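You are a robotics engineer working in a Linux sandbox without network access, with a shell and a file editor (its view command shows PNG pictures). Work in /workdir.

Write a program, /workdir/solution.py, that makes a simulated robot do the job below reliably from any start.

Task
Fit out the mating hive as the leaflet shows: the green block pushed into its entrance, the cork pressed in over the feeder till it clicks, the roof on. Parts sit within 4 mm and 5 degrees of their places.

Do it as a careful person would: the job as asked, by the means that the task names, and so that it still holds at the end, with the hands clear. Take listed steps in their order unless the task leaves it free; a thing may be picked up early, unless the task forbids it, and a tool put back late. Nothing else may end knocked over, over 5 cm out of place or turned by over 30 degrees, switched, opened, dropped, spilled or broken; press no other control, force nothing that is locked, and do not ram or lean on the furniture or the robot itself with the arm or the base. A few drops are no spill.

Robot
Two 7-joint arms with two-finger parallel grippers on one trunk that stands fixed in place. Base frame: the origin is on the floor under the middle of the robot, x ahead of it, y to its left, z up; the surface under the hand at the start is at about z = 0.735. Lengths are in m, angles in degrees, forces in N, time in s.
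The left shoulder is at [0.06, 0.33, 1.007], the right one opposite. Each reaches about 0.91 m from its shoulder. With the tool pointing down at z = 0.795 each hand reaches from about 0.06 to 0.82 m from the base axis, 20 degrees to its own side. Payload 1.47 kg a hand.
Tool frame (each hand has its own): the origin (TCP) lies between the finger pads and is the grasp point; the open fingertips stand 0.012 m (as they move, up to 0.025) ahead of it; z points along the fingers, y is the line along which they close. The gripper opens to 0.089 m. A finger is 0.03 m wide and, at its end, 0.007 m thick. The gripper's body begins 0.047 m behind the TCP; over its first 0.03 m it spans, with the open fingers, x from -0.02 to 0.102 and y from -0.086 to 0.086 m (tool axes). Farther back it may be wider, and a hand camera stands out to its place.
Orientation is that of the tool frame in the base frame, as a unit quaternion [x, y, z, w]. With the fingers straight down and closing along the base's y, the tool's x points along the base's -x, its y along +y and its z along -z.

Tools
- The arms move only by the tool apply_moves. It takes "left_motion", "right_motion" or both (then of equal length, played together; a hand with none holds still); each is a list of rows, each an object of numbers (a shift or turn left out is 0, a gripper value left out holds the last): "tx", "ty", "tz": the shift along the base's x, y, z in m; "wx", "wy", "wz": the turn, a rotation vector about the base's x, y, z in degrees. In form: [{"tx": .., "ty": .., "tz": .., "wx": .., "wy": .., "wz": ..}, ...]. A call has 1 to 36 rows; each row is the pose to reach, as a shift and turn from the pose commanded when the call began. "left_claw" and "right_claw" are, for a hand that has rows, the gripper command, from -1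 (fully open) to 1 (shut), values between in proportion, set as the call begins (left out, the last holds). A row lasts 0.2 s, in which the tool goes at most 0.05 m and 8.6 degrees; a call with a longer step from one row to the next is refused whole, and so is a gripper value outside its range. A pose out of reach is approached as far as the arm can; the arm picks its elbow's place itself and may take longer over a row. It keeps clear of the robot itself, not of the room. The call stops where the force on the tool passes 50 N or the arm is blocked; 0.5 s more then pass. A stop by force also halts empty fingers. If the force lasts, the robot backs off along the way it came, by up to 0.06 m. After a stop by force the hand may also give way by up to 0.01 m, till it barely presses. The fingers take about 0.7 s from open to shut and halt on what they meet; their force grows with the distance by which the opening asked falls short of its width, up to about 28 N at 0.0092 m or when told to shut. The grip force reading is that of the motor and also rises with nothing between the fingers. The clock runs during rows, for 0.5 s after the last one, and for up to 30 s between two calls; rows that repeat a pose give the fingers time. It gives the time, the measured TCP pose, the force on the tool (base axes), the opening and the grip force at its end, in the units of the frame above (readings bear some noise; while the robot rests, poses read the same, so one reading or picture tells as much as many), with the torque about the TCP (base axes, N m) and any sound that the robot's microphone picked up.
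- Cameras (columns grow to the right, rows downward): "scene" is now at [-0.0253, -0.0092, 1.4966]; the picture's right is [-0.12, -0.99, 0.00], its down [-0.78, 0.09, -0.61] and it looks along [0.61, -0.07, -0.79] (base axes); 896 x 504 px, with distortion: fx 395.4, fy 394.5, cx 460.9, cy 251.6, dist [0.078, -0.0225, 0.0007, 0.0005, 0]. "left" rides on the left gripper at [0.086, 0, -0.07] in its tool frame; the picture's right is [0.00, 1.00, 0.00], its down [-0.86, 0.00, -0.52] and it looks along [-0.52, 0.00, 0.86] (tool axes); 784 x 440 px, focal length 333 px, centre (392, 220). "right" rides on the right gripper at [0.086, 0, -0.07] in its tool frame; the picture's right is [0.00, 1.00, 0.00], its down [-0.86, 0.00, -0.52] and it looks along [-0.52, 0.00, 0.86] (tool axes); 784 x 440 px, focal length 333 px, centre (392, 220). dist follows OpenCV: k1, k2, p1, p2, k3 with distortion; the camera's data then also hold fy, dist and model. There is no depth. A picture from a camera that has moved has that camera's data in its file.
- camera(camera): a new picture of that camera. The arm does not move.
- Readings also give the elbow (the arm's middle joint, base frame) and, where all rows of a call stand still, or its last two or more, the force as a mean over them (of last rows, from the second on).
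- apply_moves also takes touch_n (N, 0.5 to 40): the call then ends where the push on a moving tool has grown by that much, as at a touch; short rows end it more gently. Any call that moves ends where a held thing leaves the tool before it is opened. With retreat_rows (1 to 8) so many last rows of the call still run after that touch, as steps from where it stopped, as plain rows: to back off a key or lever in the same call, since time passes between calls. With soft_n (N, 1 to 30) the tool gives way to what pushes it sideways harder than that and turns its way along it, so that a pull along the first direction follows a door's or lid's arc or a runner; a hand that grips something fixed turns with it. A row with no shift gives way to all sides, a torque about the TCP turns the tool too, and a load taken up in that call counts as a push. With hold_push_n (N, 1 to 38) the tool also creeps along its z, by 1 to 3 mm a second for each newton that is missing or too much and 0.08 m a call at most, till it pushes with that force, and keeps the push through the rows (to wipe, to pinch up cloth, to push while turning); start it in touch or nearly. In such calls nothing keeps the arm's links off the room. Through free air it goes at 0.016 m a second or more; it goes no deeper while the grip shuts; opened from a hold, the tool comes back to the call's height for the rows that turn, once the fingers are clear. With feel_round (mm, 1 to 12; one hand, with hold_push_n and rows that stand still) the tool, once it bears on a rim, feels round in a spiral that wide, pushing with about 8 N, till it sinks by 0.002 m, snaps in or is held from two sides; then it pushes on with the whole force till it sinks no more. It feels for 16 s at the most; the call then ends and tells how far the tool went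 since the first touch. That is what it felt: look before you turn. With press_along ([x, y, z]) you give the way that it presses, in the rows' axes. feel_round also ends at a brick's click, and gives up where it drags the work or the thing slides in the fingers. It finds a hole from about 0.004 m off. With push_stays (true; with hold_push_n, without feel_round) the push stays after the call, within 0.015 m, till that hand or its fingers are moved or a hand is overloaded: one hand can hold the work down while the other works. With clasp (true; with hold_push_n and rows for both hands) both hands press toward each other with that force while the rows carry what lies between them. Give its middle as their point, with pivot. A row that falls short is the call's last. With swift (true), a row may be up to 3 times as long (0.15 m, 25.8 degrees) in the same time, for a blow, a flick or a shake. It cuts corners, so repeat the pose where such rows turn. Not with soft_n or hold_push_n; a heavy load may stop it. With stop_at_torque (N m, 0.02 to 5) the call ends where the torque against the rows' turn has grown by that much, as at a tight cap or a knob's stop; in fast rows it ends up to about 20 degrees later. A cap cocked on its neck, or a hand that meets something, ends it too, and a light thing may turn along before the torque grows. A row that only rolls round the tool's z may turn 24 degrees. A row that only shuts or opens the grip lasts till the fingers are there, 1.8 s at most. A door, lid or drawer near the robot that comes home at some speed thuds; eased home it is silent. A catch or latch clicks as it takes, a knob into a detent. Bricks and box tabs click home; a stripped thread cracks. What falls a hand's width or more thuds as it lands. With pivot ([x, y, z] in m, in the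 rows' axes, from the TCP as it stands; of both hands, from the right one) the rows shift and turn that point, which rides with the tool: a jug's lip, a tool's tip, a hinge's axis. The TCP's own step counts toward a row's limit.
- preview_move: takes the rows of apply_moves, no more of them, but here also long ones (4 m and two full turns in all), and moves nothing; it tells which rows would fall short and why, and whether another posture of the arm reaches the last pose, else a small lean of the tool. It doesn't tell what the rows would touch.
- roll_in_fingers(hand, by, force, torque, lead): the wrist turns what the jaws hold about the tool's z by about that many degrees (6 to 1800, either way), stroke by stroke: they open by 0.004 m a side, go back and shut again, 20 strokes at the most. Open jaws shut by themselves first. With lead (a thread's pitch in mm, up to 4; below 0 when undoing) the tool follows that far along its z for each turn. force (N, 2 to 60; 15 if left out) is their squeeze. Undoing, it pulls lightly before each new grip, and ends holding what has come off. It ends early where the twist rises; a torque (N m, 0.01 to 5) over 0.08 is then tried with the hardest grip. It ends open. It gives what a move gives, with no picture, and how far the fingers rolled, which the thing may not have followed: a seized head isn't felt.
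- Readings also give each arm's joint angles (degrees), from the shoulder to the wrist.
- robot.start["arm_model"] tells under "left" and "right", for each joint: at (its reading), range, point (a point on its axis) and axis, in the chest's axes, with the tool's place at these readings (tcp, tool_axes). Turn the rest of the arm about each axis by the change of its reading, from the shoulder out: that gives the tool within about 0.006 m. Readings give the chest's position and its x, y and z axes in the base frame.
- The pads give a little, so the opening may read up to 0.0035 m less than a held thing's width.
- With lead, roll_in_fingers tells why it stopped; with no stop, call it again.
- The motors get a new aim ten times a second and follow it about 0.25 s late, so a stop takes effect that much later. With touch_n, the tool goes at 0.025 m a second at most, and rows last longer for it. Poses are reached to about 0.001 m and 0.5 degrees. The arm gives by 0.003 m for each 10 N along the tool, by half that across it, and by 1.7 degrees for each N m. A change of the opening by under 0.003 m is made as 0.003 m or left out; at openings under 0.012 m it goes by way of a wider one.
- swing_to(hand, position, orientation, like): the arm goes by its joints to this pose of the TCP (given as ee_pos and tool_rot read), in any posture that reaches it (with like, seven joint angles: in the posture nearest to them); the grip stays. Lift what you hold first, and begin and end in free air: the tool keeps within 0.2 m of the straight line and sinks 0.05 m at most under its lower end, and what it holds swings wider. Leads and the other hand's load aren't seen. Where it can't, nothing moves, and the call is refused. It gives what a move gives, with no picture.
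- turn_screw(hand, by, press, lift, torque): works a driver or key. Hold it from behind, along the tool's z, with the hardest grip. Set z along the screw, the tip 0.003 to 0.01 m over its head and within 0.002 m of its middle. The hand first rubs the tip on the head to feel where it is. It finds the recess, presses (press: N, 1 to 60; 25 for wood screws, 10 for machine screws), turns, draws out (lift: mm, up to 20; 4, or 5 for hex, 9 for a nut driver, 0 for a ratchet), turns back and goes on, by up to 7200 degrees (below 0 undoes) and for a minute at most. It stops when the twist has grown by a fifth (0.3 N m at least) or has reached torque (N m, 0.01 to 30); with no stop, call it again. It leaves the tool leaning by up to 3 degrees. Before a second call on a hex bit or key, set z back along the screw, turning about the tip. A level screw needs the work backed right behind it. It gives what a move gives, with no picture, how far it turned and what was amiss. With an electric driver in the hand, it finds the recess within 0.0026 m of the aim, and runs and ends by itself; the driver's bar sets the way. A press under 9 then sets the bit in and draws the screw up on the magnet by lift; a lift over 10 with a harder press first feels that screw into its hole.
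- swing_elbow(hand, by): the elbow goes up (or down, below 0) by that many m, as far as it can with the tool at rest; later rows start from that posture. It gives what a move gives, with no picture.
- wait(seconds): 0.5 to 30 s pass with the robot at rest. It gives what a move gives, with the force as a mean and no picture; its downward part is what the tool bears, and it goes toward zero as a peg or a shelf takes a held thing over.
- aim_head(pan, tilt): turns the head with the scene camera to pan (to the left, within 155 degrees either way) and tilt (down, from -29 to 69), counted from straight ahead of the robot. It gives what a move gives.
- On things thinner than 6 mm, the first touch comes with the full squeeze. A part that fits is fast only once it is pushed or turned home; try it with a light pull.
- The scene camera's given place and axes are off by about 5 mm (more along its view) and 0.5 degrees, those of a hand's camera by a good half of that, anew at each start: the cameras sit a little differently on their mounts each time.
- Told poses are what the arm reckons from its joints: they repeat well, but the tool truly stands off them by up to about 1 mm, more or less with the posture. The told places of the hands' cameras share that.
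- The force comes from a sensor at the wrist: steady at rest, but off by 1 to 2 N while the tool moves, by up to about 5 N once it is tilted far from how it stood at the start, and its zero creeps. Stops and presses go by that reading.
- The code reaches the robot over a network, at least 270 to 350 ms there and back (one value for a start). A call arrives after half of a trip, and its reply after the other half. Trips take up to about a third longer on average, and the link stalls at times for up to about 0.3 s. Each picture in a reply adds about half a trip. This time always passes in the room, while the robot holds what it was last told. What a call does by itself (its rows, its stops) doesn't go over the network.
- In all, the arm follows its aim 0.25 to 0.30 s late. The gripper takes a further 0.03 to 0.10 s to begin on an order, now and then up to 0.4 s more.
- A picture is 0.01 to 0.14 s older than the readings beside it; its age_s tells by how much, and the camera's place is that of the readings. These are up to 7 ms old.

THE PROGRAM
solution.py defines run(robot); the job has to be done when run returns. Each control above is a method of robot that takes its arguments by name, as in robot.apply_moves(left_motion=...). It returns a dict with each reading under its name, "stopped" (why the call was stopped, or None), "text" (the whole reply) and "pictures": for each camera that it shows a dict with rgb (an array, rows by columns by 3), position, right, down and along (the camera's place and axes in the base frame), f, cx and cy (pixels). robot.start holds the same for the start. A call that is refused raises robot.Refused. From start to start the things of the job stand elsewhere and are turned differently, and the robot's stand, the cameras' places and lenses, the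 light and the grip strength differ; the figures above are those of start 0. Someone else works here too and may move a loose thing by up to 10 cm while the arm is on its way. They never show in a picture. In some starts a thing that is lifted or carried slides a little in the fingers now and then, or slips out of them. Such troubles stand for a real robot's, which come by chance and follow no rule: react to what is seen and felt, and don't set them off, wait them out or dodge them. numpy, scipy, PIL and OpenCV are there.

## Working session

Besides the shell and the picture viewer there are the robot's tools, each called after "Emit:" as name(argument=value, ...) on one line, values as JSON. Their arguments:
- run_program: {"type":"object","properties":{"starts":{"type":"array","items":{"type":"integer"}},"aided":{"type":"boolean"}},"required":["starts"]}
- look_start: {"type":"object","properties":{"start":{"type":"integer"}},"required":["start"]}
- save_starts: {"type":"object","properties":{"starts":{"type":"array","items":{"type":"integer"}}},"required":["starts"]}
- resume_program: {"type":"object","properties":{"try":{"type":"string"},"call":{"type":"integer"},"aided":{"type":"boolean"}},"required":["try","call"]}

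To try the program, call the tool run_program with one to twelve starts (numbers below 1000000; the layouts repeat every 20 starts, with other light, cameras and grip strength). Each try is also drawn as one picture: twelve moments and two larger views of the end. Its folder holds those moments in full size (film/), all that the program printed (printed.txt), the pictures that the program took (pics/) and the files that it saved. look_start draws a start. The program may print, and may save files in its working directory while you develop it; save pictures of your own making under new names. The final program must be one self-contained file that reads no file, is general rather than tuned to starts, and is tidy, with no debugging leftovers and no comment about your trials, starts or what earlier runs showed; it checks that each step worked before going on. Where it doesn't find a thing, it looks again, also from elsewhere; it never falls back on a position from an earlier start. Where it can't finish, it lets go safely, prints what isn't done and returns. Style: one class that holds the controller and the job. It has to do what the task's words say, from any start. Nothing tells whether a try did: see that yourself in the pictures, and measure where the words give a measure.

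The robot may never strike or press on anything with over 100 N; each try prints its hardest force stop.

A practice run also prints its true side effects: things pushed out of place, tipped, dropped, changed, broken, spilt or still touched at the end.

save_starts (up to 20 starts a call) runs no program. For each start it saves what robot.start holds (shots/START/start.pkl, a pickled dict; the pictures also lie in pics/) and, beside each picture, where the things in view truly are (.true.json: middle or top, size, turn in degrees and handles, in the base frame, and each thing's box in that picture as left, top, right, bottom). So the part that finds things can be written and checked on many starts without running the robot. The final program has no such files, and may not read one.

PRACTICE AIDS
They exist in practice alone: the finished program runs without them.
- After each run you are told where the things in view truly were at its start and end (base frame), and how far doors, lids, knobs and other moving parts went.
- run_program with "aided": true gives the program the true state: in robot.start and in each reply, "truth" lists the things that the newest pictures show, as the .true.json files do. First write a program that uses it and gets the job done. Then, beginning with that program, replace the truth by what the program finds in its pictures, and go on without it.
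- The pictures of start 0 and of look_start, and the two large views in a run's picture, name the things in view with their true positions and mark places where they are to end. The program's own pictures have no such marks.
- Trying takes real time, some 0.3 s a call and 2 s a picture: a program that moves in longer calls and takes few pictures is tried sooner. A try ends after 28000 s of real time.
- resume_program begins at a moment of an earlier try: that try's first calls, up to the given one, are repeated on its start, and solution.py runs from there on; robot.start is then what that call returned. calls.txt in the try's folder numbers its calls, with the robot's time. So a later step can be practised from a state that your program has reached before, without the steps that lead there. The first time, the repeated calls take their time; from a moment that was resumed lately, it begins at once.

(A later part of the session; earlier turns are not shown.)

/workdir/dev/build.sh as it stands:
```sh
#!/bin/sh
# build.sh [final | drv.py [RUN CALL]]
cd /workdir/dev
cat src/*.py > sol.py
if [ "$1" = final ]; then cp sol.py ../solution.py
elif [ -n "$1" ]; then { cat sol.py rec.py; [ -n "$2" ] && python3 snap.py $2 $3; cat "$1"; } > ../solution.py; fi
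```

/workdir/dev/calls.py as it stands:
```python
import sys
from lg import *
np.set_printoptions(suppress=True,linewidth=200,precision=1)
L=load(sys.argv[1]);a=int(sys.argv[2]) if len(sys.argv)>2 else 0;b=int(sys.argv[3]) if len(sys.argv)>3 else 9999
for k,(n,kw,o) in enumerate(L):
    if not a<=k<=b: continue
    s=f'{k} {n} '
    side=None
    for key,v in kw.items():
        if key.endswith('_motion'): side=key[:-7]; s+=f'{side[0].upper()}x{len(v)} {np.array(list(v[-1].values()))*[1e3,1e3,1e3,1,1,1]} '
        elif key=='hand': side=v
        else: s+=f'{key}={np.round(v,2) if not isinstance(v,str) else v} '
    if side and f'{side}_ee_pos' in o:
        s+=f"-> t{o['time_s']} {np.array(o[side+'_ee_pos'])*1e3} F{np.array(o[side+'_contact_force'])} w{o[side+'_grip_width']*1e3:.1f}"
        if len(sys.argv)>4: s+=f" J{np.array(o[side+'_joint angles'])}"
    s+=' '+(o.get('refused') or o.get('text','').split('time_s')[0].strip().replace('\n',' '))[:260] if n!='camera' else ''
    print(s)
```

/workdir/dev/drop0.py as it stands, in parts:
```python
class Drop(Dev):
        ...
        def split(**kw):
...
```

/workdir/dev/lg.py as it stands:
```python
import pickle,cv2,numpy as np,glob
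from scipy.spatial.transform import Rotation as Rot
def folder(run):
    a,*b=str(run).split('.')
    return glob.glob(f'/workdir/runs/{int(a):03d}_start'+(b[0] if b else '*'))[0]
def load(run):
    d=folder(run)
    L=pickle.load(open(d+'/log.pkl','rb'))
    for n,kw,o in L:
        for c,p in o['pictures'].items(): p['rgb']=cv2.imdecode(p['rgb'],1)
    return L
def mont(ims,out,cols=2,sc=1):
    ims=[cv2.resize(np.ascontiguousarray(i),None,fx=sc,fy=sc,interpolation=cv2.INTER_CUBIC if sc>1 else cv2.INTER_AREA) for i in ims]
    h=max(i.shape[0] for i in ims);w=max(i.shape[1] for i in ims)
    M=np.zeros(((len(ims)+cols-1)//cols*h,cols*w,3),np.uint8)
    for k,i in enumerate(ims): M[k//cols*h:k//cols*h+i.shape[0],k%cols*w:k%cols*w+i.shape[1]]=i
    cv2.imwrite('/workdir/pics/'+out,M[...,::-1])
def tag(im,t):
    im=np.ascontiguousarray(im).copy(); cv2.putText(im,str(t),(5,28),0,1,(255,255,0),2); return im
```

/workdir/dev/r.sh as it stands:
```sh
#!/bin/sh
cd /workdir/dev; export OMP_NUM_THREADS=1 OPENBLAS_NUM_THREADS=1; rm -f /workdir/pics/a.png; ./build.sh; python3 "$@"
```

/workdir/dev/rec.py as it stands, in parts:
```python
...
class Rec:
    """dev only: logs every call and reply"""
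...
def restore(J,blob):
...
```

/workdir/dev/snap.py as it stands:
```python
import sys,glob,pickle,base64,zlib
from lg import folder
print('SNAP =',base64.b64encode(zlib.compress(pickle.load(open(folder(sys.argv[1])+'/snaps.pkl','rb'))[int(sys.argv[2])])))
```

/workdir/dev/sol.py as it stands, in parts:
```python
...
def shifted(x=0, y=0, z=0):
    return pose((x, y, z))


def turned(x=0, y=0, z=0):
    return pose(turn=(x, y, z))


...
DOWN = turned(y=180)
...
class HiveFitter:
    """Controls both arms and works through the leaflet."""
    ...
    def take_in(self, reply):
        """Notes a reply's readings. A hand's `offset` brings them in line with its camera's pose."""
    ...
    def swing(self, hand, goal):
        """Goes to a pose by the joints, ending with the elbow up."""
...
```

```bash
cd /workdir/dev; ./r.sh calls.py 18.17 262 350 j | cut -c1-420
```

```text
262 apply_moves left_claw=0.55 Lx4 [ -3.7 -15.5  -0.4   0.   -0.   -0.1] -> t757.8 [ 304.8 -135.9  908.8] F[-0.2  0.2  0.3] w20.0 J[-89.5 -48.2 147.8  65.4  -1.4 102.8 139. ] 
263 apply_moves touch_n=4.0 Lx24 [   0.    -0.  -115.6    0.     0.    -0. ] -> t763.5 [ 305.2 -136.   792.8] F[-0.4  0.2  0.4] w19.5 J[-87.8 -56.9 146.4  71.6   4.4  90.  140.5] 
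264 apply_moves touch_n=4.0 Lx13 [  3.3  15.5 -19.3   0.    0.   -0. ] -> t767.0 [ 308.9 -120.6  773.8] F[-0.2  0.2  0.3] w20.0 J[-86.7 -56.2 145.5  77.2   4.9  85.6 140.1] 
265 apply_moves left_claw=1.0 Lx1 [ 0.  0.  0.  0.  0. -0.] -> t768.4 [ 308.9 -120.7  773.7] F[-0.2  0.2  0.4] w6.8 J[-86.7 -56.2 145.5  77.2   4.9  85.5 140.1] 
266 apply_moves Lx8 [  0.    0.  143.8   0.    0.   -0. ] -> t770.9 [ 308.5 -120.8  917.4] F[-0.3  0.1 -0.2] w6.8 J[-85.3 -46.  141.5  70.6   0.5 101.1 136.3] 
267 apply_moves Lx24 [  22.5  -30.5   22.9    7.6   95.4 -137.7] -> t776.8 [ 330.8 -151.4  940.5] F[-0.2  0.2  0. ] w6.8 J[-99.2 -48.4 149.8  55.    7.3 106.9 -31.6] 
268 apply_moves Lx7 [  6.7  -8.7 -10.2  19.4  -7.4 -47.6] -> t779.1 [ 338.  -160.   930.1] F[ 0.   0.1 -0.1] w6.8 J[-82.  -44.1 148.1  75.3 -22.5  89.1 -60.5] 
269 camera camera=left 
270 apply_moves Lx1 [ 1.1 -0.1  0.9 -0.2  0.2 -0. ] -> t780.9 [ 338.5 -159.7  931.4] F[-0.3 -0.1  0. ] w6.8 J[-82.  -44.  148.   75.3 -22.4  89.1 -60.6] 
271 apply_moves touch_n=3 Lx27 [   0.     0.  -133.9    0.     0.     0. ] -> t785.2 [ 338.4 -160.1  861.2] F[-0.3 -0.1  0. ] w6.8 J[-96.3 -45.2 169.7  77.7 -34.2  87.  -49.1] 
272 apply_moves Lx4 [ 0.   0.  68.7  0.  -0.   0. ] -> t787.1 [ 338.9 -160.   929.8] F[-0.2  0.   0.1] w0.0 J[-84.9 -42.9 152.6  75.3 -25.2  89.6 -58.8] 
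273 apply_moves left_claw=-1.0 Lx20 [ -7.7 689.7 150.  -57.5 -23.9 124.6] -> t792.9 [ 332.   528.3 1079.1] F[-0.2  0.   0.2] w88.9 J[-133.2   57.7  132.6  120.9  -39.8  102.5    6.5] 
274 swing_elbow by=0.3 -> t794.6 [ 332.1  528.5 1078.7] F[-0.2  0.1  0.1] w88.9 J[-168.7   35.3  146.   123.8  -19.    86.9  -16.3] 
275 swing_elbow by=0.3 -> t795.9 [ 331.8  528.8 1079. ] F[-0.1  0.1  0.1] w88.9 J[-174.9   33.3  149.9  124.   -16.1   85.7  -19.4] 
276 swing_elbow by=0.3 -> t797.1 [ 331.9  528.8 1079.1] F[-0.1  0.1  0.2] w88.9 J[-174.8   33.3  149.9  124.   -16.2   85.7  -19.3] 
277 camera camera=scene 
278 apply_moves left_claw=-1.0 Lx10 [ 102.4 -340.    55.4   -0.   -31.2   -0. ] -> t800.6 [ 434.1  188.8 1134.7] F[-0.1  0.1  0.4] w88.9 J[-123.6   39.3  160.3  131.2  -34.7   64.2   47.6] 
279 camera camera=left 
280 apply_moves left_claw=-1.0 Lx4 [110.9  13.1   0.2   0.    0.  -20. ] -> t803.7 [ 544.3  202.4 1134.5] F[-0.1 -0.2  0.2] w88.9 J[-110.2   28.1  134.9  119.   -27.2   51.8   14.2] 
281 camera camera=left 
282 apply_moves left_claw=-1.0 Lx11 [-214.4  327.4  -55.4    5.4   30.8   19.5] -> t808.2 [ 330.3  529.9 1079.8] F[ 0.1 -0.1  0. ] w88.9 J[-139.8   52.8  133.5  121.6  -35.7   98.4    1.4] 
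283 swing_elbow by=0.3 -> t809.9 [ 331.3  529.2 1079.7] F[-0.1  0.1  0.3] w88.9 J[-169.5   35.1  146.4  123.7  -18.5   86.9  -16.9] 
284 swing_elbow by=0.3 -> t811.2 [ 331.1  529.3 1080. ] F[-0.2  0.1  0.4] w88.9 J[-174.6   33.4  149.6  123.9  -16.1   86.   -19.4] 
285 swing_elbow by=0.3 -> t812.4 [ 331.2  529.3 1080.1] F[0.  0.  0.3] w88.9 J[-174.5   33.5  149.5  123.9  -16.2   86.   -19.4] 
286 apply_moves right_claw=-1.0 Rx7 [102.4 190.   55.4  -0.  -31.2  -0. ] -> t814.7 [ 432.  -338.8 1135. ] F[-0.9 -0.2  0.3] w88.9 J[-12.6 -44.9   7.2 138.1  10.1  55.7  -9.7] 
287 camera camera=right 
288 apply_moves right_claw=-1.0 Rx4 [112.  -12.   -0.7   0.   -0.   20. ] -> t817.1 [ 543.9 -351.3 1133.9] F[-1.8 -0.5  0.4] w88.9 J[ -3.9 -19.7  -3.4 120.4  16.1  52.3 -34.5] 
289 camera camera=right 
290 apply_moves right_claw=-1.0 Rx12 [-135.1  207.2 -231.6   11.6   31.8  -77.9] -> t834.3 [ 408.3 -144.2  902.7] F[-0.1  0.  -0.1] w88.9 J[-14.8 -12.4  41.7 138.   10.6  52.1  79.6] 
291 camera camera=right 
292 apply_moves right_claw=-1.0 Rx13 [ 0.1 -0.4 -0.  -0.  -0.  90. ] -> t838.4 [ 408.9 -144.6  903. ] F[-0.3 -0.3 -0.2] w88.9 J[ -3.  -10.8  30.4 138.1   6.8  51.6  -7.9] 
293 camera camera=right 
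294 apply_moves right_claw=-1.0 Rx13 [ 0.2 -0.2  0.1  0.   0.  90. ] -> t842.5 [ 409.3 -145.1  902.8] F[-0.3  0.  -0.5] w88.9 J[  6.9 -10.   20.6 138.3   4.4  51.1 -95.9] 
295 camera camera=right 
296 apply_moves right_claw=-1.0 Rx18 [ -80.  -384.9  176.7   -0.    -0.  -120. ] -> t856.8 [ 328.6 -529.8 1080.2] F[-0.1  0.2 -0.2] w88.9 J[-36.2 -27.7  -0.4 124.5  -0.1  83.4 -36.8] 
297 apply_moves left_claw=-1.0 Lx20 [  38.9 -690.6 -172.5  -22.5  -34.9  -63.2] -> t863.0 [ 369.6 -159.8  906.7] F[-0.2 -0.1  0.2] w88.9 J[-79.1 -14.7 140.7 126.1  74.2   9.8 -70.6] 
298 camera camera=left 
299 apply_moves left_claw=0.55 Lx4 [-7.7 14.1  0.2 -0.   0.  -0.1] -> t866.1 [ 361.1 -145.6  906.9] F[-0.3 -0.3  0.2] w19.5 J[-77.7 -11.5 140.3 129.5  74.7   7.8 -71.9] 
300 apply_moves touch_n=4.0 Lx23 [   0.     0.  -114.9   -0.     0.     0. ] -> t871.6 [ 361.  -146.2  792.4] F[-0.3 -0.1  0.2] w19.5 J[ -82.6  -30.8  143.5  122.2  120.2   16.7 -110.4] 
301 apply_moves touch_n=4.0 Lx13 [  6.5 -14.5 -19.3  -0.    0.    0. ] -> t875.1 [ 367.8 -160.7  773.3] F[-0.6 -0.1  1.3] w19.5 J[ -83.2  -36.4  143.4  118.4  121.8   18.8 -109.6] 
302 apply_moves left_claw=1.0 Lx1 [ 0.  0.  0. -0.  0.  0.] -> t876.7 [ 367.9 -160.6  773.3] F[-0.1 -0.1  0.3] w6.8 J[ -83.2  -36.4  143.4  118.4  121.8   18.8 -109.5] 
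303 apply_moves Lx8 [  0.    0.  141.9  -0.    0.    0. ] -> t879.2 [ 367.4 -160.   914.4] F[-0.2 -0.1  0.1] w6.8 J[-77.5 -13.4 139.2 126.8  70.5   9.5 -67.2] 
304 apply_moves Lx20 [-65.5  64.6  13.5  92.5 -17.1 -53.7] -> t884.2 [304.6 -97.6 930.5] F[-0.2 -0.4 -0.1] w6.8 J[-61.  -36.9 127.2  96.7 -13.8  81.3 -61.2] 
305 apply_moves Lx2 [ 0.  0. 60.  0.  0. -0.] -> t885.5 [304.  -97.9 990.1] F[-0.3 -0.1 -0.3] w6.8 J[-60.2 -33.  125.7  91.9 -16.5  88.4 -63.9] 
306 swing_to position=[ 0.3 -0.1  1. ] orientation=[-0.3  0.8  0.2  0.4] like=[ 60.4   0.    0.  110.    0.   70.  -74.6]  it found no way there; nothing moved
307 apply_moves Lx13 [ 95.6 427.5 -59.7   0.    0.1 -47.3] -> t889.8 [399.5 329.4 930. ] F[-0.1 -0.4  0. ] w6.8 J[  -6.4  -43.2  -16.1  180.5  -61.2   -6.6 -139.5] 
308 camera camera=scene 
309 apply_moves right_claw=-1.0 Rx7 [102.4 190.   55.4  -0.  -31.2   0. ] -> t892.6 [ 431.2 -339.4 1135.3] F[-1.   0.5  1.1] w88.9 J[-27.4 -47.   16.8 137.4  21.4  58.7 -18.9] 
310 camera camera=right 
311 apply_moves right_claw=-1.0 Rx4 [112.5 -12.4  -0.1   0.    0.   20. ] -> t895.7 [ 543.5 -351.8 1136.2] F[-0.7 -0.7  0.5] w88.9 J[-21.5 -20.   11.2 119.5  23.1  54.6 -39.6] 
312 camera camera=right 
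313 apply_moves right_claw=-1.0 Rx8 [-214.9 -177.3  -55.    -5.4   30.8  -19.5] -> t902.6 [ 330.3 -529.8 1080. ] F[ 0.  -0.1 -0.2] w88.9 J[-37.6 -27.5   0.8 124.4   0.4  83.2 -37. ] 
314 apply_moves Lx13 [ -97.8 -426.1   -1.8    1.    -2.7   45. ] -> t906.2 [309.1 -65.8 928.5] F[-0.2 -0.1 -0.1] w6.8 J[ 28.   33.3  61.6 104.6 -61.  103.9 -33. ] 
315 apply_moves Lx2 [ 0.  0. 60. -0. -0.  0.] -> t907.6 [309.9 -64.5 988.8] F[-0.1 -0.3 -0.3] w6.8 J[ 26.3  29.   64.9 100.4 -58.8 108.7 -38.6] 
316 swing_to position=[ 0.3 -0.1  1. ] orientation=[-0.3  0.8  0.2  0.4] like=[ 60.4   0.    0.  110.    0.   70.  -74.6] -> t909.8 [302.7 -96.5 979. ] F[-0.5 -0.1 -0.3] w6.8 J[ 73.9  23.3   6.9  92.4 -41.3  97.8 -47.1] 
317 apply_moves Lx2 [ -0.3   0.3 -50.    0.   -0.2   0.1] -> t911.0 [302.8 -96.5 970.2] F[-0.4 -0.4 -0.1] w6.8 J[ 73.7  23.8   7.1  93.1 -41.4  96.9 -46.4] 
318 apply_moves Lx24 [ 50.8 222.5 -21.4   0.    0.  164.4] -> t916.7 [353.3 126.4 948.6] F[-0.5 -0.1 -0.2] w6.8 J[ 39.9   8.4 -28.1 117.7  33.7  97.1  31.1] 
319 apply_moves Lx22 [ 46.6 203.9 -19.6  -0.    0.  150.7] -> t921.7 [390.  288.4 932.6] F[-0.4 -0.5 -0.2] w6.8 J[ -3.  -50.    6.6 176.4  78.5  26.3  87. ] 
320 apply_moves Lx2 [ 0.  0. 60.  0.  0.  0.] -> t923.0 [389.3 288.5 992.9] F[-0.3 -0.6 -0.3] w6.8 J[-10.8 -60.6   7.9 172.9  60.8  38.4 104.8] 
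321 swing_to position=[0.4 0.3 1. ] orientation=[0.  0.9 0.  0.4] like=[ -0.   0.   0. 110.   0.  70. 180.]  it found no way there; nothing moved
322 apply_moves Lx24 [   4.7   20.8  -31.6    0.    -0.2 -164.4] -> t929.2 [395.5 309.2 961.2] F[-0.3  0.3  0. ] w6.8 J[ 15.   17.1  -7.9 101.4  -4.7 111.2  -8.4] 
323 apply_moves Lx24 [   5.4   20.7  -31.9    0.    -0.  -164.6] -> t934.9 [399.9 330.5 929.3] F[-0.2 -0.9 -0.2] w6.8 J[  17.3  -48.9  -42.3  174.1 -106.3   10.4 -105. ] 
324 camera camera=scene 
325 apply_moves right_claw=-1.0 Rx7 [102.4 190.   55.4  -0.  -31.2   0. ] -> t938.6 [ 431.8 -339.7 1135.9] F[-0.8  0.   0.8] w88.9 J[-28.5 -46.9  17.2 137.   22.5  59.3 -19.8] 
326 camera camera=right 
327 apply_moves right_claw=-1.0 Rx4 [112.5 -13.   -0.1   0.    0.   20. ] -> t940.9 [ 544.7 -353.4 1135.9] F[-0.6 -1.3  1.2] w88.9 J[-23.  -19.7  12.3 119.2  23.6  54.8 -39.7] 
328 camera camera=right 
329 apply_moves right_claw=-1.0 Rx8 [-214.1 -177.9  -54.4   -5.4   30.8  -19.5] -> t947.9 [ 330.8 -530.5 1080.9] F[0.2 0.1 0. ] w88.9 J[-38.6 -27.2   1.6 124.    0.6  83.5 -37.3] 
330 apply_moves Lx13 [ -97.8 -426.1    0.     0.    -0.1   45. ] -> t951.4 [309.6 -65.1 929.5] F[-1.  -0.2 -0.1] w6.8 J[ 53.8  21.4  27.8 105.8 -48.8  91.9 -40.3] 
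331 apply_moves Lx2 [ 0.  0. 60. -0.  0. -0.] -> t952.7 [310.1 -64.1 989.4] F[-0.2 -0.4 -0.4] w6.8 J[ 53.6  17.   28.5 101.9 -47.1  97.2 -46.1] 
332 swing_to position=[ 0.3 -0.1  1. ] orientation=[-0.3  0.8  0.2  0.4] like=[ 60.4   0.    0.  110.    0.   70.  -74.6] -> t954.2 [302.3 -96.2 978.5] F[-0.6 -0.5 -0.4] w6.8 J[ 74.2  23.4   6.7  92.5 -41.4  97.8 -46.9] 
333 apply_moves Lx2 [  0.1  -0.  -49.4  -0.1   0.    0. ] -> t955.4 [302.2 -96.6 972.8] F[-0.4 -0.5  0. ] w6.8 J[ 74.   23.8   6.9  92.9 -41.5  97.2 -46.4] 
334 apply_moves Lx13 [ 98.  426.5 -43.6   0.   -0.  -45. ] -> t958.9 [400.4 330.6 929.1] F[-0.7 -0.6  0.2] w6.8 J[  30.   -62.6  -55.9  176.4 -105.3   26.4 -114.3] 
335 camera camera=scene 
336 apply_moves right_claw=-1.0 Rx7 [102.4 190.   55.4  -0.  -31.2   0. ] -> t961.8 [ 433.1 -339.3 1136.6] F[-2.3  0.5  1.2] w88.9 J[-29.1 -46.9  17.7 136.9  22.9  59.1 -20.1] 
337 camera camera=right 
338 apply_moves right_claw=-1.0 Rx4 [111.6 -11.3  -1.    0.    0.   20. ] -> t964.9 [ 544.5 -351.3 1135.3] F[-1.  -0.6  0.6] w88.9 J[-23.5 -20.   12.9 119.6  24.4  54.5 -40.5] 
339 camera camera=right 
340 apply_moves right_claw=-1.0 Rx8 [-214.9 -177.6  -55.7   -5.4   30.8  -19.5] -> t972.0 [ 329.3 -529.  1080.3] F[ 0.  -0.1  0.3] w88.9 J[-39.4 -27.9   2.2 124.7   1.   83.2 -37.7] 
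341 apply_moves Lx13 [ -97.8 -426.1   -0.1   -0.1    0.1   45. ] -> t975.7 [309.6 -64.6 929.3] F[-0.4 -0.3  0. ] w6.8 J[ 76.9  19.    1.1 106.9 -42.3  86.2 -44.7] 
342 apply_moves Lx2 [ 0.  0. 60. -0. -0. -0.] -> t977.0 [309.6 -63.8 989.3] F[-0.3 -0.3 -0.3] w6.8 J[ 76.8  14.8   1.9 103.  -41.9  92.6 -49.6] 
343 swing_to position=[ 0.3 -0.1  1. ] orientation=[-0.3  0.8  0.2  0.4] like=[ 60.4   0.    0.  110.    0.   70.  -74.6] -> t978.3 [301.9 -96.9 978.8] F[-0.5 -0.4 -0.2] w6.8 J[ 78.   23.4   2.2  92.4 -40.2  97.1 -47.7] 
344 apply_moves Lx2 [  0.5   0.7 -49.7  -0.2   0.2   0. ] -> t979.5 [301.8 -96.2 974.5] F[-0.6 -0.5 -0.4] w6.8 J[ 77.8  23.4   2.3  93.  -40.1  96.4 -47.4] 
345 apply_moves Lx7 [ 22.6  34.4 -45.4  -0.    0.1 -44.9] -> t980.7 [301.9 -96.  974.4] F[-0.4 -0.6  0. ] w6.8 J[ 77.7  23.3   2.3  93.2 -40.   96.3 -47.4] 
346 apply_moves Lx2 [ 0.  0. 60. -0. -0. -0.] -> t982.2 [ 302.3  -96.5 1035. ] F[-0.5 -0.6 -0.5] w6.8 J[ 77.9  21.1   2.7  86.9 -40.7 103.1 -52.4] 
347 swing_to position=[ 0.3 -0.1  1. ] orientation=[ 0.   0.9 -0.   0.4] like=[  56.    0.    0.  110.    0.   70. -124.] -> t984.3 [324.3 -61.4 979.3] F[-0.7 -0.7  0.1] w6.8 J[ 31.5  -9.9  40.3 135.1 -57.6  50.9 -70.2] 
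348 apply_moves Lx2 [  0.1  -0.4 -50.2  -0.2   0.3   0.1] -> t985.7 [324.4 -62.4 929. ] F[-0.4 -0.8  0. ] w6.8 J[ 30.6  -2.7  41.8 136.5 -66.1  50.6 -60.3] 
349 camera camera=left 
350 apply_moves Lx1 [ 0.   0.   3.9 -0.   0.  -0. ] -> t987.5 [324.2 -62.5 932.4] F[-0.4 -0.7 -0.2] w6.8 J[ 30.6  -3.2  41.7 136.4 -65.4  50.5 -61.1] 
```

```bash
cd /workdir/dev; python3 calls.py 18.19 300 340 j | cut -c1-420; python3 - <<'E'
import pickle,numpy as np
np.set_printoptions(suppress=True,precision=3,linewidth=200)
d=pickle.load(open('/workdir/shots/0/start.pkl','rb'))
for s in ('left','right'):
    for k,v in d['arm_model'][s].items(): print(s,k,np.array(v).tolist())
E
```

```text
300 apply_moves touch_n=3.5 Rx11 [  0.    0.  -37.8  -0.    0.    0. ] -> t786.8 [ 553.1 -204.4  892.8] F[ 0.2 -0.1 -0.6] w16.1 J[-122.4  -14.7  134.4  117.2   13.2   50.8   -1.5] 
301 apply_moves Rx5 [ 0.   0.  95.8 -0.   0.   0. ] -> t788.8 [ 552.5 -204.2  988.5] F[-0.1  0.2 -0.7] w16.1 J[-116.6   -7.4  128.5  108.2    6.2   64.9    3.4] 
302 apply_moves Rx1 [-1.2 -0.1  0.  -0.   0.   0. ] -> t789.9 [ 551.8 -204.2  989. ] F[ 0.1  0.1 -0.7] w16.1 J[-116.4   -7.1  128.5  108.4    5.9   64.8    3.6] 
303 camera camera=right 
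304 apply_moves Rx1 [ 0.7  0.   1.2  0.  -0.8  0. ] -> t792.4 [ 552.7 -204.8  989.4] F[ 0.   0.  -0.3] w16.1 J[-116.1   -6.3  128.3  109.2    5.4   63.7    3.6] 
305 apply_moves touch_n=4.0 Rx18 [ -0.1  -0.  -89.4   0.    0.   -0. ] -> t797.0 [ 552.4 -204.6  900.4] F[ 0.   0.1 -0.3] w16.1 J[-119.6  -13.5  131.6  117.8   12.9   50.5   -1.6] 
306 camera camera=right 
307 apply_moves Rx1 [-1.6 -0.4 -0.1 -0.1  0.6 -0. ] -> t799.2 [ 550.3 -204.9  900.4] F[-0.1  0.1 -0.6] w16.1 J[-119.4  -13.5  131.4  117.6   12.5   51.3   -1.3] 
308 apply_moves touch_n=3.5 Rx11 [  0.    0.  -38.1   0.   -0.   -0. ] -> t801.0 [ 550.8 -204.9  893. ] F[0.  0.2 0.1] w16.1 J[-121.7  -14.1  133.9  118.    12.7   50.2   -1.4] 
309 apply_moves Rx5 [ 0.   0.  95.6  0.  -0.  -0. ] -> t802.9 [ 550.9 -204.8  988.7] F[ 0.   0.3 -0.8] w16.1 J[-115.8   -6.7  128.1  108.9    5.4   64.4    3.6] 
310 apply_moves Rx1 [ 1.2  0.1  0.   0.  -0.  -0. ] -> t804.0 [ 552.  -204.9  988.7] F[ 0.1  0.4 -0.6] w16.1 J[-116.    -7.   128.1  108.7    5.7   64.4    3.4] 
311 camera camera=right 
312 apply_moves Rx1 [ 0.3 -0.1  1.6  0.  -0.7  0. ] -> t806.3 [ 551.6 -204.5  989.8] F[-0.4  0.2 -0.6] w16.1 J[-115.6   -6.1  128.   109.3    5.2   63.7    3.8] 
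313 apply_moves touch_n=4.0 Rx18 [ -0.1  -0.  -89.4  -0.    0.   -0. ] -> t810.8 [ 552.4 -205.   901.1] F[ 0.4  0.5 -0.5] w16.1 J[-121.2  -13.   133.3  117.8   12.1   50.5   -1.1] 
314 camera camera=right 
315 apply_moves Rx1 [-0.2 -1.2  0.4 -0.1  0.7  0. ] -> t813.0 [ 552.1 -206.2  901. ] F[-0.4  0.2 -0.6] w16.1 J[-121.2  -13.5  133.1  117.2   12.1   51.4   -1.1] 
316 apply_moves touch_n=3.5 Rx12 [  0.    0.  -38.7  -0.    0.   -0. ] -> t814.9 [ 552.1 -205.9  892.9] F[ 0.   0.4 -0.2] w16.1 J[-121.2  -14.5  133.2  117.7   13.2   50.3   -1.9] 
317 apply_moves Rx5 [ 0.   0.  95.9 -0.   0.  -0. ] -> t816.8 [ 551.7 -205.9  988.8] F[ 0.  -0.2 -0.7] w16.1 J[-115.3   -7.1  127.2  108.7    5.8   64.5    3.2] 
318 apply_moves Rx1 [-0.1  1.2  0.  -0.   0.  -0. ] -> t817.9 [ 552.1 -204.8  988.8] F[ 0.1 -0.2 -0.5] w16.1 J[-115.2   -7.2  127.2  108.6    5.9   64.5    3.2] 
319 camera camera=right 
320 apply_moves Rx1 [ 0.2  0.6  0.7  0.  -0.7 -0. ] -> t820.3 [ 552.  -204.   989.3] F[-0.1  0.2 -0.8] w16.1 J[-114.8   -6.7  127.2  109.     5.3   64.     3.8] 
321 apply_moves touch_n=4.0 Rx18 [ -0.1  -0.  -89.3   0.   -0.   -0. ] -> t824.8 [ 551.8 -203.9  899.8] F[ 0.2  0.  -0.8] w16.1 J[-118.9  -13.8  131.   117.7   12.6   50.7   -1.3] 
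322 camera camera=right 
323 apply_moves Rx1 [ 0.6  1.1 -0.3 -0.1  0.9 -0. ] -> t827.0 [ 552.3 -202.9  900.1] F[ 0.4 -0.2 -0.8] w16.1 J[-119.2  -14.3  131.2  117.    13.2   51.5   -1.6] 
324 apply_moves touch_n=3.5 Rx11 [  0.    0.  -37.6   0.    0.   -0. ] -> t828.7 [ 552.4 -203.   891.8] F[-0.1  0.2 -0.6] w16.1 J[-119.2  -15.4  131.1  117.5   14.5   50.5   -2.5] 
325 apply_moves Rx5 [ 0.   0.  96.7  0.   0.  -0. ] -> t830.6 [ 552.5 -203.1  990.3] F[ 0.3  0.2 -0.9] w16.1 J[-112.9   -7.7  124.8  108.3    6.7   64.8    2.9] 
326 apply_moves Rx24 [-136.2 -114.1    0.4   -0.4   -0.2 -165.6] -> t836.4 [ 416.4 -317.4  989.2] F[-0.1  0.6 -0.5] w16.1 J[-138.6   25.2  146.3  132.8  -14.8   72.   174.7] 
327 apply_moves Rx3 [-17.  -14.2  -0.2  -0.    0.  -20.8] -> t837.9 [ 402.3 -330.7  989. ] F[-0.2  0.2 -0.7] w16.1 J[-175.4   23.2  175.5  135.4   -1.2   70.8  175.3] 
328 apply_moves Rx2 [ 0.  0. 60. -0. -0. -0.] -> t839.2 [ 402.7 -331.6 1049.1] F[-0.2  0.5 -0.6] w16.1 J[-174.9   24.1  175.3  126.1   -1.2   80.9  175.5] 
329 swing_to position=[ 0.4 -0.3  1. ] orientation=[-0.  1.  0. -0.] like=[  0.   0.   0. 110.   0.  70. 180.]  it found no way there; nothing moved
330 apply_moves Rx2 [ -2.9  -0.4 -59.9  -0.    0.1  -5.6] -> t840.8 [ 402.3 -331.2 1029.5] F[-0.1  0.3 -0.7] w16.1 J[-174.2   24.4  174.4  129.6   -1.1   77.4  175.9] 
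331 apply_moves Rx2 [ 0.  0. 60. -0. -0.  0.] -> t842.1 [ 402.2 -331.7 1089.7] F[ 0.   0.2 -0.5] w16.1 J[-175.1   23.7  175.3  119.2   -0.6   87.4  175.1] 
332 swing_to position=[ 0.4 -0.3  1. ] orientation=[-0.  1.  0. -0.] like=[  0.   0.   0. 110.   0.  70. 180.]  it found no way there; nothing moved
333 apply_moves Rx24 [ -1.4  -0.2 -47.2  -0.3   0.4 167.2] -> t848.2 [ 400.9 -331.5 1042.4] F[-0.2  0.1 -0.6] w16.1 J[-114.8   46.9  135.6  130.   -34.1   86.7   40.5] 
334 apply_moves Rx24 [ -1.3   0.3 -47.4  -0.    0.  166.8] -> t854.0 [ 400.  -330.6  995. ] F[-0.2  0.4 -0.7] w16.1 J[ -84.3   81.4  126.   129.2  -55.5  110.2 -104.5] 
335 apply_moves Rx3 [-0.2  0.  -5.9 -0.  -0.  20.9] -> t855.5 [ 399.9 -330.6  989.3] F[-0.1  0.3 -0.8] w16.1 J[ -81.4   84.6  126.2  128.9  -57.5  113.8 -123.2] 
336 camera camera=scene 
337 apply_moves left_claw=-1.0 Lx10 [ 102.4 -340.    55.4   -0.   -31.2    0. ] -> t859.8 [ 433.1  191.8 1135.3] F[-0.3  0.3 -0.2] w88.8 J[-52.2 -66.7  42.1 129.5  50.1  76.5 -19.4] 
338 camera camera=left 
339 apply_moves left_claw=-1.0 Lx4 [112.3  12.8  -0.2   0.    0.  -20. ] -> t862.1 [ 545.7  203.8 1136.3] F[-0.1 -0.3 -0.1] w88.8 J[-64.1 -41.2  54.6 115.9  52.3  66.5 -41.3] 
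340 camera camera=left 
left at [52.33, -9.88, -23.08, 115.47, -3.98, 73.66, -149.31]
left range [[-175.0, 175.0], [-116.0, 118.0], [-175.0, 175.0], [-3.0, 181.0], [-175.0, 175.0], [-95.0, 178.0], [-175.0, 175.0]]
left point [[0.06, 0.33, 0.0], [0.06, 0.33, 0.0], [0.0293, 0.3698, 0.2887], [0.0746, 0.3447, 0.2969], [0.3787, 0.1705, 0.2748], [0.3787, 0.1705, 0.2748], [0.4441, 0.1317, 0.1779]]
left axis [[0.0, 0.0, -1.0], [0.7916, 0.6111, 0.0], [0.1049, -0.1358, -0.9852], [0.4922, 0.8679, -0.0673], [-0.8252, 0.4899, 0.2811], [0.5103, 0.86, -0.0007], [0.0002, 0.0007, 1.0]]
left slides [False, False, False, False, False, False, False]
left tcp [0.4441, 0.1316, 0.0281]
left tool_axes [[-1.0, -0.0002, 0.0002], [-0.0002, 1.0, -0.0007], [-0.0002, -0.0007, -1.0]]
right at [77.55, -37.51, -46.38, 127.42, -26.53, 81.41, -137.97]
right range [[-175.0, 175.0], [-116.0, 118.0], [-175.0, 175.0], [-3.0, 181.0], [-175.0, 175.0], [-95.0, 178.0], [-175.0, 175.0]]
right point [[0.06, -0.33, 0.0], [0.06, -0.33, 0.0], [0.0215, -0.5042, 0.2324], [0.0648, -0.4844, 0.2545], [0.3473, -0.2765, 0.2723], [0.3473, -0.2765, 0.2723], [0.4039, -0.2256, 0.1753]]
right axis [[0.0, 0.0, 1.0], [-0.9765, 0.2156, 0.0], [-0.1313, -0.5946, 0.7932], [-0.5498, 0.7095, 0.4408], [0.7349, 0.6617, -0.1484], [-0.6692, 0.7431, -0.0009], [0.0014, 0.0001, -1.0]]
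right slides [False, False, False, False, False, False, False]
right tcp [0.4041, -0.2256, 0.0255]
right tool_axes [[-1.0, 0.0005, -0.0014], [0.0005, 1.0, 0.0001], [0.0014, 0.0001, -1.0]]
```

```bash
cd /workdir/dev; cat > w1.py <<'E'
from lg import *
import glob
np.set_printoptions(suppress=True,linewidth=200,precision=0)
rows=[]
for d in sorted(glob.glob('/workdir/runs/01[0-8]_*')):
    try: L=pickle.load(open(d+'/log.pkl','rb'))
    except Exception: continue
    flips=0;mx=0
    for k,(n,kw,o) in enumerate(L):
        if n!='apply_moves' or 'refused' in o: continue
        side='left' if 'left_motion' in kw else 'right'
        p=1000*np.array(o[side+'_ee_pos']);R=Rot.from_quat(o[side+'_tool_rot']).as_matrix()
        w=p-247*R[:,2];J=o[side+'_joint angles']
        flips+=abs(J[2])>90;mx=max(mx,abs(J[2]))
        txt=o['text'].split('time_s')[0].strip()
        if w[0]<230 or ('short' in txt or 'itself' in txt or 'reach' in txt): rows.append((d[-12:],k,side[0],w,txt[:100]))
    print(d[-12:],len(L),'flipped',flips,mx)
for r in rows: print(*r)
E
python3 w1.py | cut -c1-200 | head -150
```

```text
/010_start18 140 flipped 2 101.0
s/010_start9 152 flipped 2 104.4
/011_start18 199 flipped 1 100.4
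s/011_start9 242 flipped 1 94.1
s/012_start0 75 flipped 1 100.3
s/012_start1 98 flipped 10 156.8
/012_start11 269 flipped 3 93.8
/012_start12 225 flipped 1 98.1
s/012_start3 10 flipped 2 126.3
s/012_start5 281 flipped 1 97.7
s/013_start5 118 flipped 0 35.4
s/014_start0 212 flipped 0 60.8
s/014_start1 265 flipped 20 155.4
/014_start14 243 flipped 0 35.2
/014_start15 108 flipped 0 45.7
/014_start16 328 flipped 15 125.7
s/014_start2 351 flipped 14 125.2
s/014_start3 253 flipped 2 108.4
s/014_start4 238 flipped 0 31.6
s/014_start6 221 flipped 55 162.6
s/014_start8 115 flipped 0 38.0
s/015_start2 54 flipped 6 92.4
s/016_start2 12 flipped 0 40.8
s/017_start0 150 flipped 19 156.0
/017_start14 251 flipped 0 41.5
/017_start15 234 flipped 0 90.0
s/017_start6 280 flipped 55 160.7
s/017_start8 362 flipped 177 159.2
/018_start13 724 flipped 149 156.2
/018_start17 632 flipped 208 173.1
/018_start19 571 flipped 218 175.5
s/018_start7 847 flipped 2 107.7
s/018_start9 539 flipped 84 157.4
/010_start18 8 l [ 200.  558. 1380.] 
/010_start18 13 r [ 229. -650. 1402.] 
/010_start18 69 l [ 225.  349. 1346.] 
/010_start18 74 r [ 225. -499. 1347.] 
/010_start18 100 l [ 224.  347. 1346.] 
/010_start18 105 r [ 226. -500. 1348.] 
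/010_start18 131 l [ 224.  349. 1347.] 
/010_start18 136 r [ 224. -500. 1347.] 
s/010_start9 8 l [ 192.  590. 1401.] 
s/010_start9 81 l [ 225.  347. 1347.] 
s/010_start9 86 r [ 223. -497. 1346.] 
s/010_start9 112 l [ 226.  348. 1347.] 
s/010_start9 117 r [ 223. -496. 1348.] 
s/010_start9 143 l [ 224.  348. 1348.] 
s/010_start9 148 r [ 222. -498. 1346.] 
/011_start18 8 l [ 201.  559. 1380.] 
/011_start18 13 r [ 230. -648. 1402.] 
s/011_start9 8 l [ 190.  590. 1402.] 
s/012_start0 8 l [ 191.  588. 1392.] 
s/012_start1 7 r [ 224. -903. 1367.] 
s/012_start1 13 r [ 199. -710. 1387.] 
/012_start11 8 l [ 190.  587. 1384.] 
/012_start12 13 r [ 217. -668. 1340.] 
s/012_start5 13 r [ 228. -643. 1363.] 
s/014_start6 29 l [ 222.   54. 1118.] 
s/014_start6 31 l [ 221.   52. 1118.] 
s/014_start6 32 l [221.  52. 977.] 
s/014_start6 33 l [221.  52. 977.] 
s/014_start6 34 l [ 222.   53. 1119.] 
s/014_start6 119 l [ 223.  347. 1346.] 
s/014_start6 124 r [ 224. -498. 1346.] 
s/014_start6 150 l [ 224.  349. 1347.] 
s/014_start6 155 r [ 225. -499. 1347.] 
s/014_start6 181 l [ 224.  347. 1347.] 
s/014_start6 186 r [ 224. -498. 1348.] 
s/014_start6 212 l [ 224.  347. 1348.] 
s/014_start6 217 r [ 224. -501. 1348.] 
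s/017_start6 21 r [ 214.   31. 1121.] 
s/017_start6 23 r [ 217.   30. 1123.] 
s/017_start6 24 r [216.  31. 984.] 
s/017_start6 25 r [216.  31. 976.] 
s/017_start6 26 r [216.  31. 976.] 
s/017_start6 27 r [ 216.   30. 1001.] 
s/017_start6 28 r [ 215.   29. 1123.] 
s/017_start6 129 l [ 185. -123. 1124.] 
s/017_start6 130 l [ 103.  -25. 1082.] 
s/017_start6 132 l [ 103.  -28. 1082.] 
s/017_start6 133 l [103. -28. 943.] 
s/017_start6 134 l [103. -28. 940.] 
s/017_start6 135 l [103. -28. 940.] 
s/017_start6 136 l [ 85. -28. 958.] 
s/017_start6 137 l [  85.  -28. 1081.] 
s/017_start6 143 r [ 153.  -28. 1121.] 
s/017_start6 146 r [ 145.  -15. 1120.] 
s/017_start6 148 r [ 146.  -14. 1120.] 
s/017_start6 149 r [145. -13. 977.] 
s/017_start6 150 r [145. -14. 977.] 
s/017_start6 151 r [ 146.  -14. 1121.] 
s/017_start8 42 r [ 220.  282. 1077.] 
s/017_start8 44 r [ 205.  290. 1077.] 
s/017_start8 45 r [204. 291. 948.] 
s/017_start8 46 r [219. 279. 931.] 
s/017_start8 47 r [218. 279. 931.] 
s/017_start8 48 r [ 218.  279. 1077.] 
/018_start13 112 l [ 225.  348. 1348.] 
/018_start13 117 r [ 225. -498. 1347.] 
/018_start17 268 l [ 205. -294. 1090.] 
/018_start17 270 l [ 206. -294. 1091.] 
/018_start17 271 l [ 206. -293. 1021.] 
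/018_start17 272 l [ 206. -293. 1090.] 
/018_start17 304 l [ 181. -231. 1098.] 
/018_start17 305 l [ 181. -232. 1158.] 
/018_start17 307 l [ 217.  330. 1096.] 
/018_start17 314 l [ 168. -190. 1088.] 
/018_start17 315 l [ 169. -190. 1148.] 
/018_start17 317 l [ 169. -230. 1129.] 
/018_start17 319 l [ 228.  386. 1091.] 
/018_start17 320 l [ 227.  385. 1152.] 
/018_start17 323 l [ 211.  329. 1088.] 
/018_start17 330 l [ 168. -192. 1088.] 
/018_start17 331 l [ 169. -191. 1148.] 
/018_start17 333 l [ 168. -231. 1131.] 
/018_start17 334 l [ 210.  331. 1086.] 
/018_start17 341 l [ 168. -191. 1088.] 
/018_start17 342 l [ 168. -190. 1148.] 
/018_start17 344 l [ 167. -230. 1133.] 
/018_start17 345 l [ 168. -230. 1133.] 
/018_start17 346 l [ 169. -230. 1194.] 
/018_start17 348 l [ 136.  -62. 1088.] 
/018_start17 350 l [ 136.  -62. 1092.] 
/018_start17 351 l [ 132.  -63. 1088.] 
/018_start17 352 l [133. -62. 953.] 
/018_start17 353 l [133. -62. 946.] 
/018_start17 354 l [133. -62. 946.] 
/018_start17 355 l [113. -62. 962.] 
/018_start17 356 l [ 113.  -62. 1070.] 
/018_start17 549 r [ 110.   14. 1104.] 
/018_start17 551 r [ 110.   14. 1105.] 
/018_start17 552 r [111.  14. 971.] 
/018_start17 553 r [111.  14. 968.] 
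/018_start17 554 r [111.  14. 968.] 
/018_start17 555 r [ 91.  13. 984.] 
/018_start17 556 r [  91.   13. 1067.] 
/018_start17 623 r [ 206.  -37. 1139.] 
/018_start17 625 r [ 206.  -37. 1142.] 
/018_start17 630 r [ 224.  -37. 1034.] 
/018_start17 631 r [ 225.  -37. 1142.] 
s/018_start7 400 l [ 224.  348. 1346.] 
s/018_start7 405 r [ 225. -500. 1347.] 
s/018_start7 470 l [ 224.  348. 1347.] 
s/018_start7 476 r [ 226. -499. 1348.] 
s/018_start7 541 l [ 224.  348. 1347.] 
s/018_start7 546 r [ 226. -499. 1349.] 
s/018_start7 612 l [ 225.  349. 1347.] 
s/018_start7 617 r [ 225. -501. 1349.] 
s/018_start7 683 l [ 224.  347. 1347.] 
s/018_start7 688 r [ 226. -499. 1348.] 
```

```bash
cd /workdir/dev; cat e3.py | head -30; cat > e4.py <<'E'
def run(robot):
    global _R
    np.set_printoptions(suppress=True, linewidth=170,precision=1)
    _R=robot=Rec(robot)
    J=HiveFitter(robot);restore(J,SNAP);J.take_in(robot.start)
    h=J.hands[0]
    rest = shifted(330, 530 * h.out, 1080) @ turned(z=180) @ DOWN
    print(J.reply['left_joint angles'],J.reply['left_elbow'],J.reply['time_s'])
    print(J.swing(h,rest),J.reply['left_joint angles'],J.reply['left_elbow'],J.reply['time_s'],J.reply['text'][:200])
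    o=robot.preview_move(left_motion=[dict(tx=-0.028,ty=-0.626,tz=-0.15,wx=0,wy=0,wz=0),dict(tx=-0.028,ty=-0.7,tz=-0.15,wx=30,wy=30,wz=0),dict(tx=0.7,ty=-0.3,tz=-0.15,wx=0,wy=0,wz=0)])
    print({k:v for k,v in o.items() if k!='pictures'})
E
./build.sh e4.py 18.17 276
```

```text
def run(robot):
    robot=Rec(robot);J=HiveFitter(robot);restore(J,SNAP);J.take_in(robot.start);robot.job=J
    l,r=J.hands
    J.park(l);J.park(r)
    J.travel(l,shifted(450,0,940)@turned(z=-90)@DOWN)
    J.travel(r,shifted(450,-190,1020)@turned(z=90)@DOWN@turned(y=-45))
    for w in (88.8,68,50,20):
        J.set_fingers(l,w);J.look('right')
    robot.save()
```

Emit:
resume_program(try="018_start17", call=276, aided=true)

```text
start 17: the program ran to its end; ended at 802 s after 2 calls; force stops 0; side effects: none; picture: runs/019_start17/film.png
truly, at the start (base frame, m): hive box middle [0.484, -0.295, 0.798], turned -81.0 degrees; wax frame middle [0.48, 0.144, 0.801], turned -90.0 degrees; wax frame middle [0.48, 0.102, 0.801], turned -90.0 degrees; wax frame middle [0.48, 0.06, 0.801], turned -90.0 degrees; wax frame middle [0.48, 0.018, 0.801], turned -90.0 degrees; queen excluder middle [0.48, -0.028, 0.796], turned -90.0 degrees; feeder tub middle [0.305, 0.141, 0.786], turned -172.0 degrees; entrance block middle [0.334, -0.076, 0.746], turned 158.0 degrees; crown board middle [0.282, -0.282, 0.747], turned -101.0 degrees; hive roof middle [0.402, -0.638, 0.776], turned 4.0 degrees; cork middle [0.259, 0.036, 0.747], turned 109.0 degrees; hive leaflet middle [0.72, -0.338, 0.868], turned -95.0 degrees
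truly, at the end (base frame, m): hive box middle [0.504, -0.293, 0.798], turned -83.0 degrees; wax frame middle [0.48, 0.144, 0.801], turned -90.0 degrees; wax frame middle [0.48, 0.102, 0.801], turned -90.0 degrees; wax frame middle [0.48, 0.06, 0.801], turned -90.0 degrees; wax frame middle [0.409, -0.146, 0.743], turned -66.0 degrees; queen excluder middle [0.519, -0.094, 0.742], turned -89.0 degrees; feeder tub middle [0.534, -0.364, 0.798], turned -83.0 degrees; entrance block middle [0.45, -0.266, 0.758], turned -83.0 degrees; crown board middle [0.282, -0.282, 0.747], turned -101.0 degrees; hive roof middle [0.402, -0.638, 0.776], turned 4.0 degrees; cork middle [0.259, 0.036, 0.747], turned 109.0 degrees
[-174.8, 33.3, 149.9, 124.0, -16.2, 85.7, -19.3] [-0.0599, 0.367, 1.277] 797.1
True [-34.9, -27.4, -1.0, 124.4, -0.4, 83.1, -35.8] [-0.0131, 0.2801, 1.291] 801.7 time_s: 801.7
left_ee_pos: [0.3315, 0.5289, 1.0794]
left_tool_rot: [1.0, 0.0, 0.0, 0.001]
left_contact_force: [-0.2, 0.0, 0.4]
left_wrist_torque: [0.01, -0.01, 0.02]
left_grip_width: 0.0889
left_finge
{'stopped': None, 'text': 'left hand would fall short: row 2, 3 (row 2: the arm is stretched; short by 0.011 m and 6.0 degrees; no clear posture reaches the last pose from here)', 'left hand would fall short': 'row 2, 3 (row 2: the arm is stretched; short by 0.011 m and 6.0 degrees; no clear posture reaches the last pose from here)', 'truth': [{'name': 'hive box', 'centre': [0.504, -0.293, 0.798], 'size': [0.228, 0.176, 0.126], 'yaw': -83.0, 'tilt': 0, 'foot_top_z': [0.735, 0.861]}, {'name': 'wax frame', 'centre': [0.48, 0.144, 0.801], 'size': [0.016, 0.12, 0.096], 'yaw': -90.0, 'tilt': 0, 'foot_top_z': [0.753, 0.849]}, {'name': 'wax frame', 'centre': [0.48, 0.102, 0.801], 'size': [0.016, 0.12, 0.096], 'yaw':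 -90.0, 'tilt': 0, 'foot_top_z': [0.753, 0.849]}, {'name': 'wax frame', 'centre': [0.48, 0.06, 0.801], 'size': [0.016, 0.12, 0.096], 'yaw': -90.0, 'tilt': 0, 'foot_top_z': [0.753, 0.849]}, {'name': 'wax frame', 'centre': [0.409, -0.146, 0.743], 'size': [0.016, 0.12, 0.096], 'yaw': -66.0, 'tilt': 89, 'foot_top_z': [0.734, 0.751]}, {'name': 'queen excluder', 'centre': [0.519, -0.094, 0.742], 'size': [0.004, 0.102, 0.103], 'yaw': -89.0, 'tilt': 84, 'foot_top_z': [0.735, 0.75]}, {'name': 'feeder tub', 'centre': [0.534, -0.364, 0.798], 'size': [0.046, 0.1, 0.102], 'yaw': -83.0, 'tilt': 0, 'foot_top_z': [0.747, 0.849]}, {'name': 'entrance block', 'centre': [0.45, -0.266, 0.758], 'size': [0.058, 0.038, 0.022], 'yaw': -83.0, 'tilt': 0, 'foot_top_z': [0.747, 0.769]}, {'name': 'crown board', 'centre': [0.282, -0.282, 0.747], 'size': [0.212, 0.12, 0.024], 'yaw': -101.0, 'tilt': 0, 'foot_top_z': [0.735, 0.759]}, {'name': 'hive roof', 'centre': [0.402, -0.638, 0.776], 'size': [0.256, 0.166, 0.082], 'yaw': 4.0, 'tilt': 0, 'foot_top_z': [0.735, 0.817]}, {'name': 'cork', 'centre': [0.259, 0.036, 0.747], 'size': [0.03, 0.03, 0.024], 'yaw': 109.0, 'tilt': 0, 'foot_top_z': [0.735, 0.759]}]}
```

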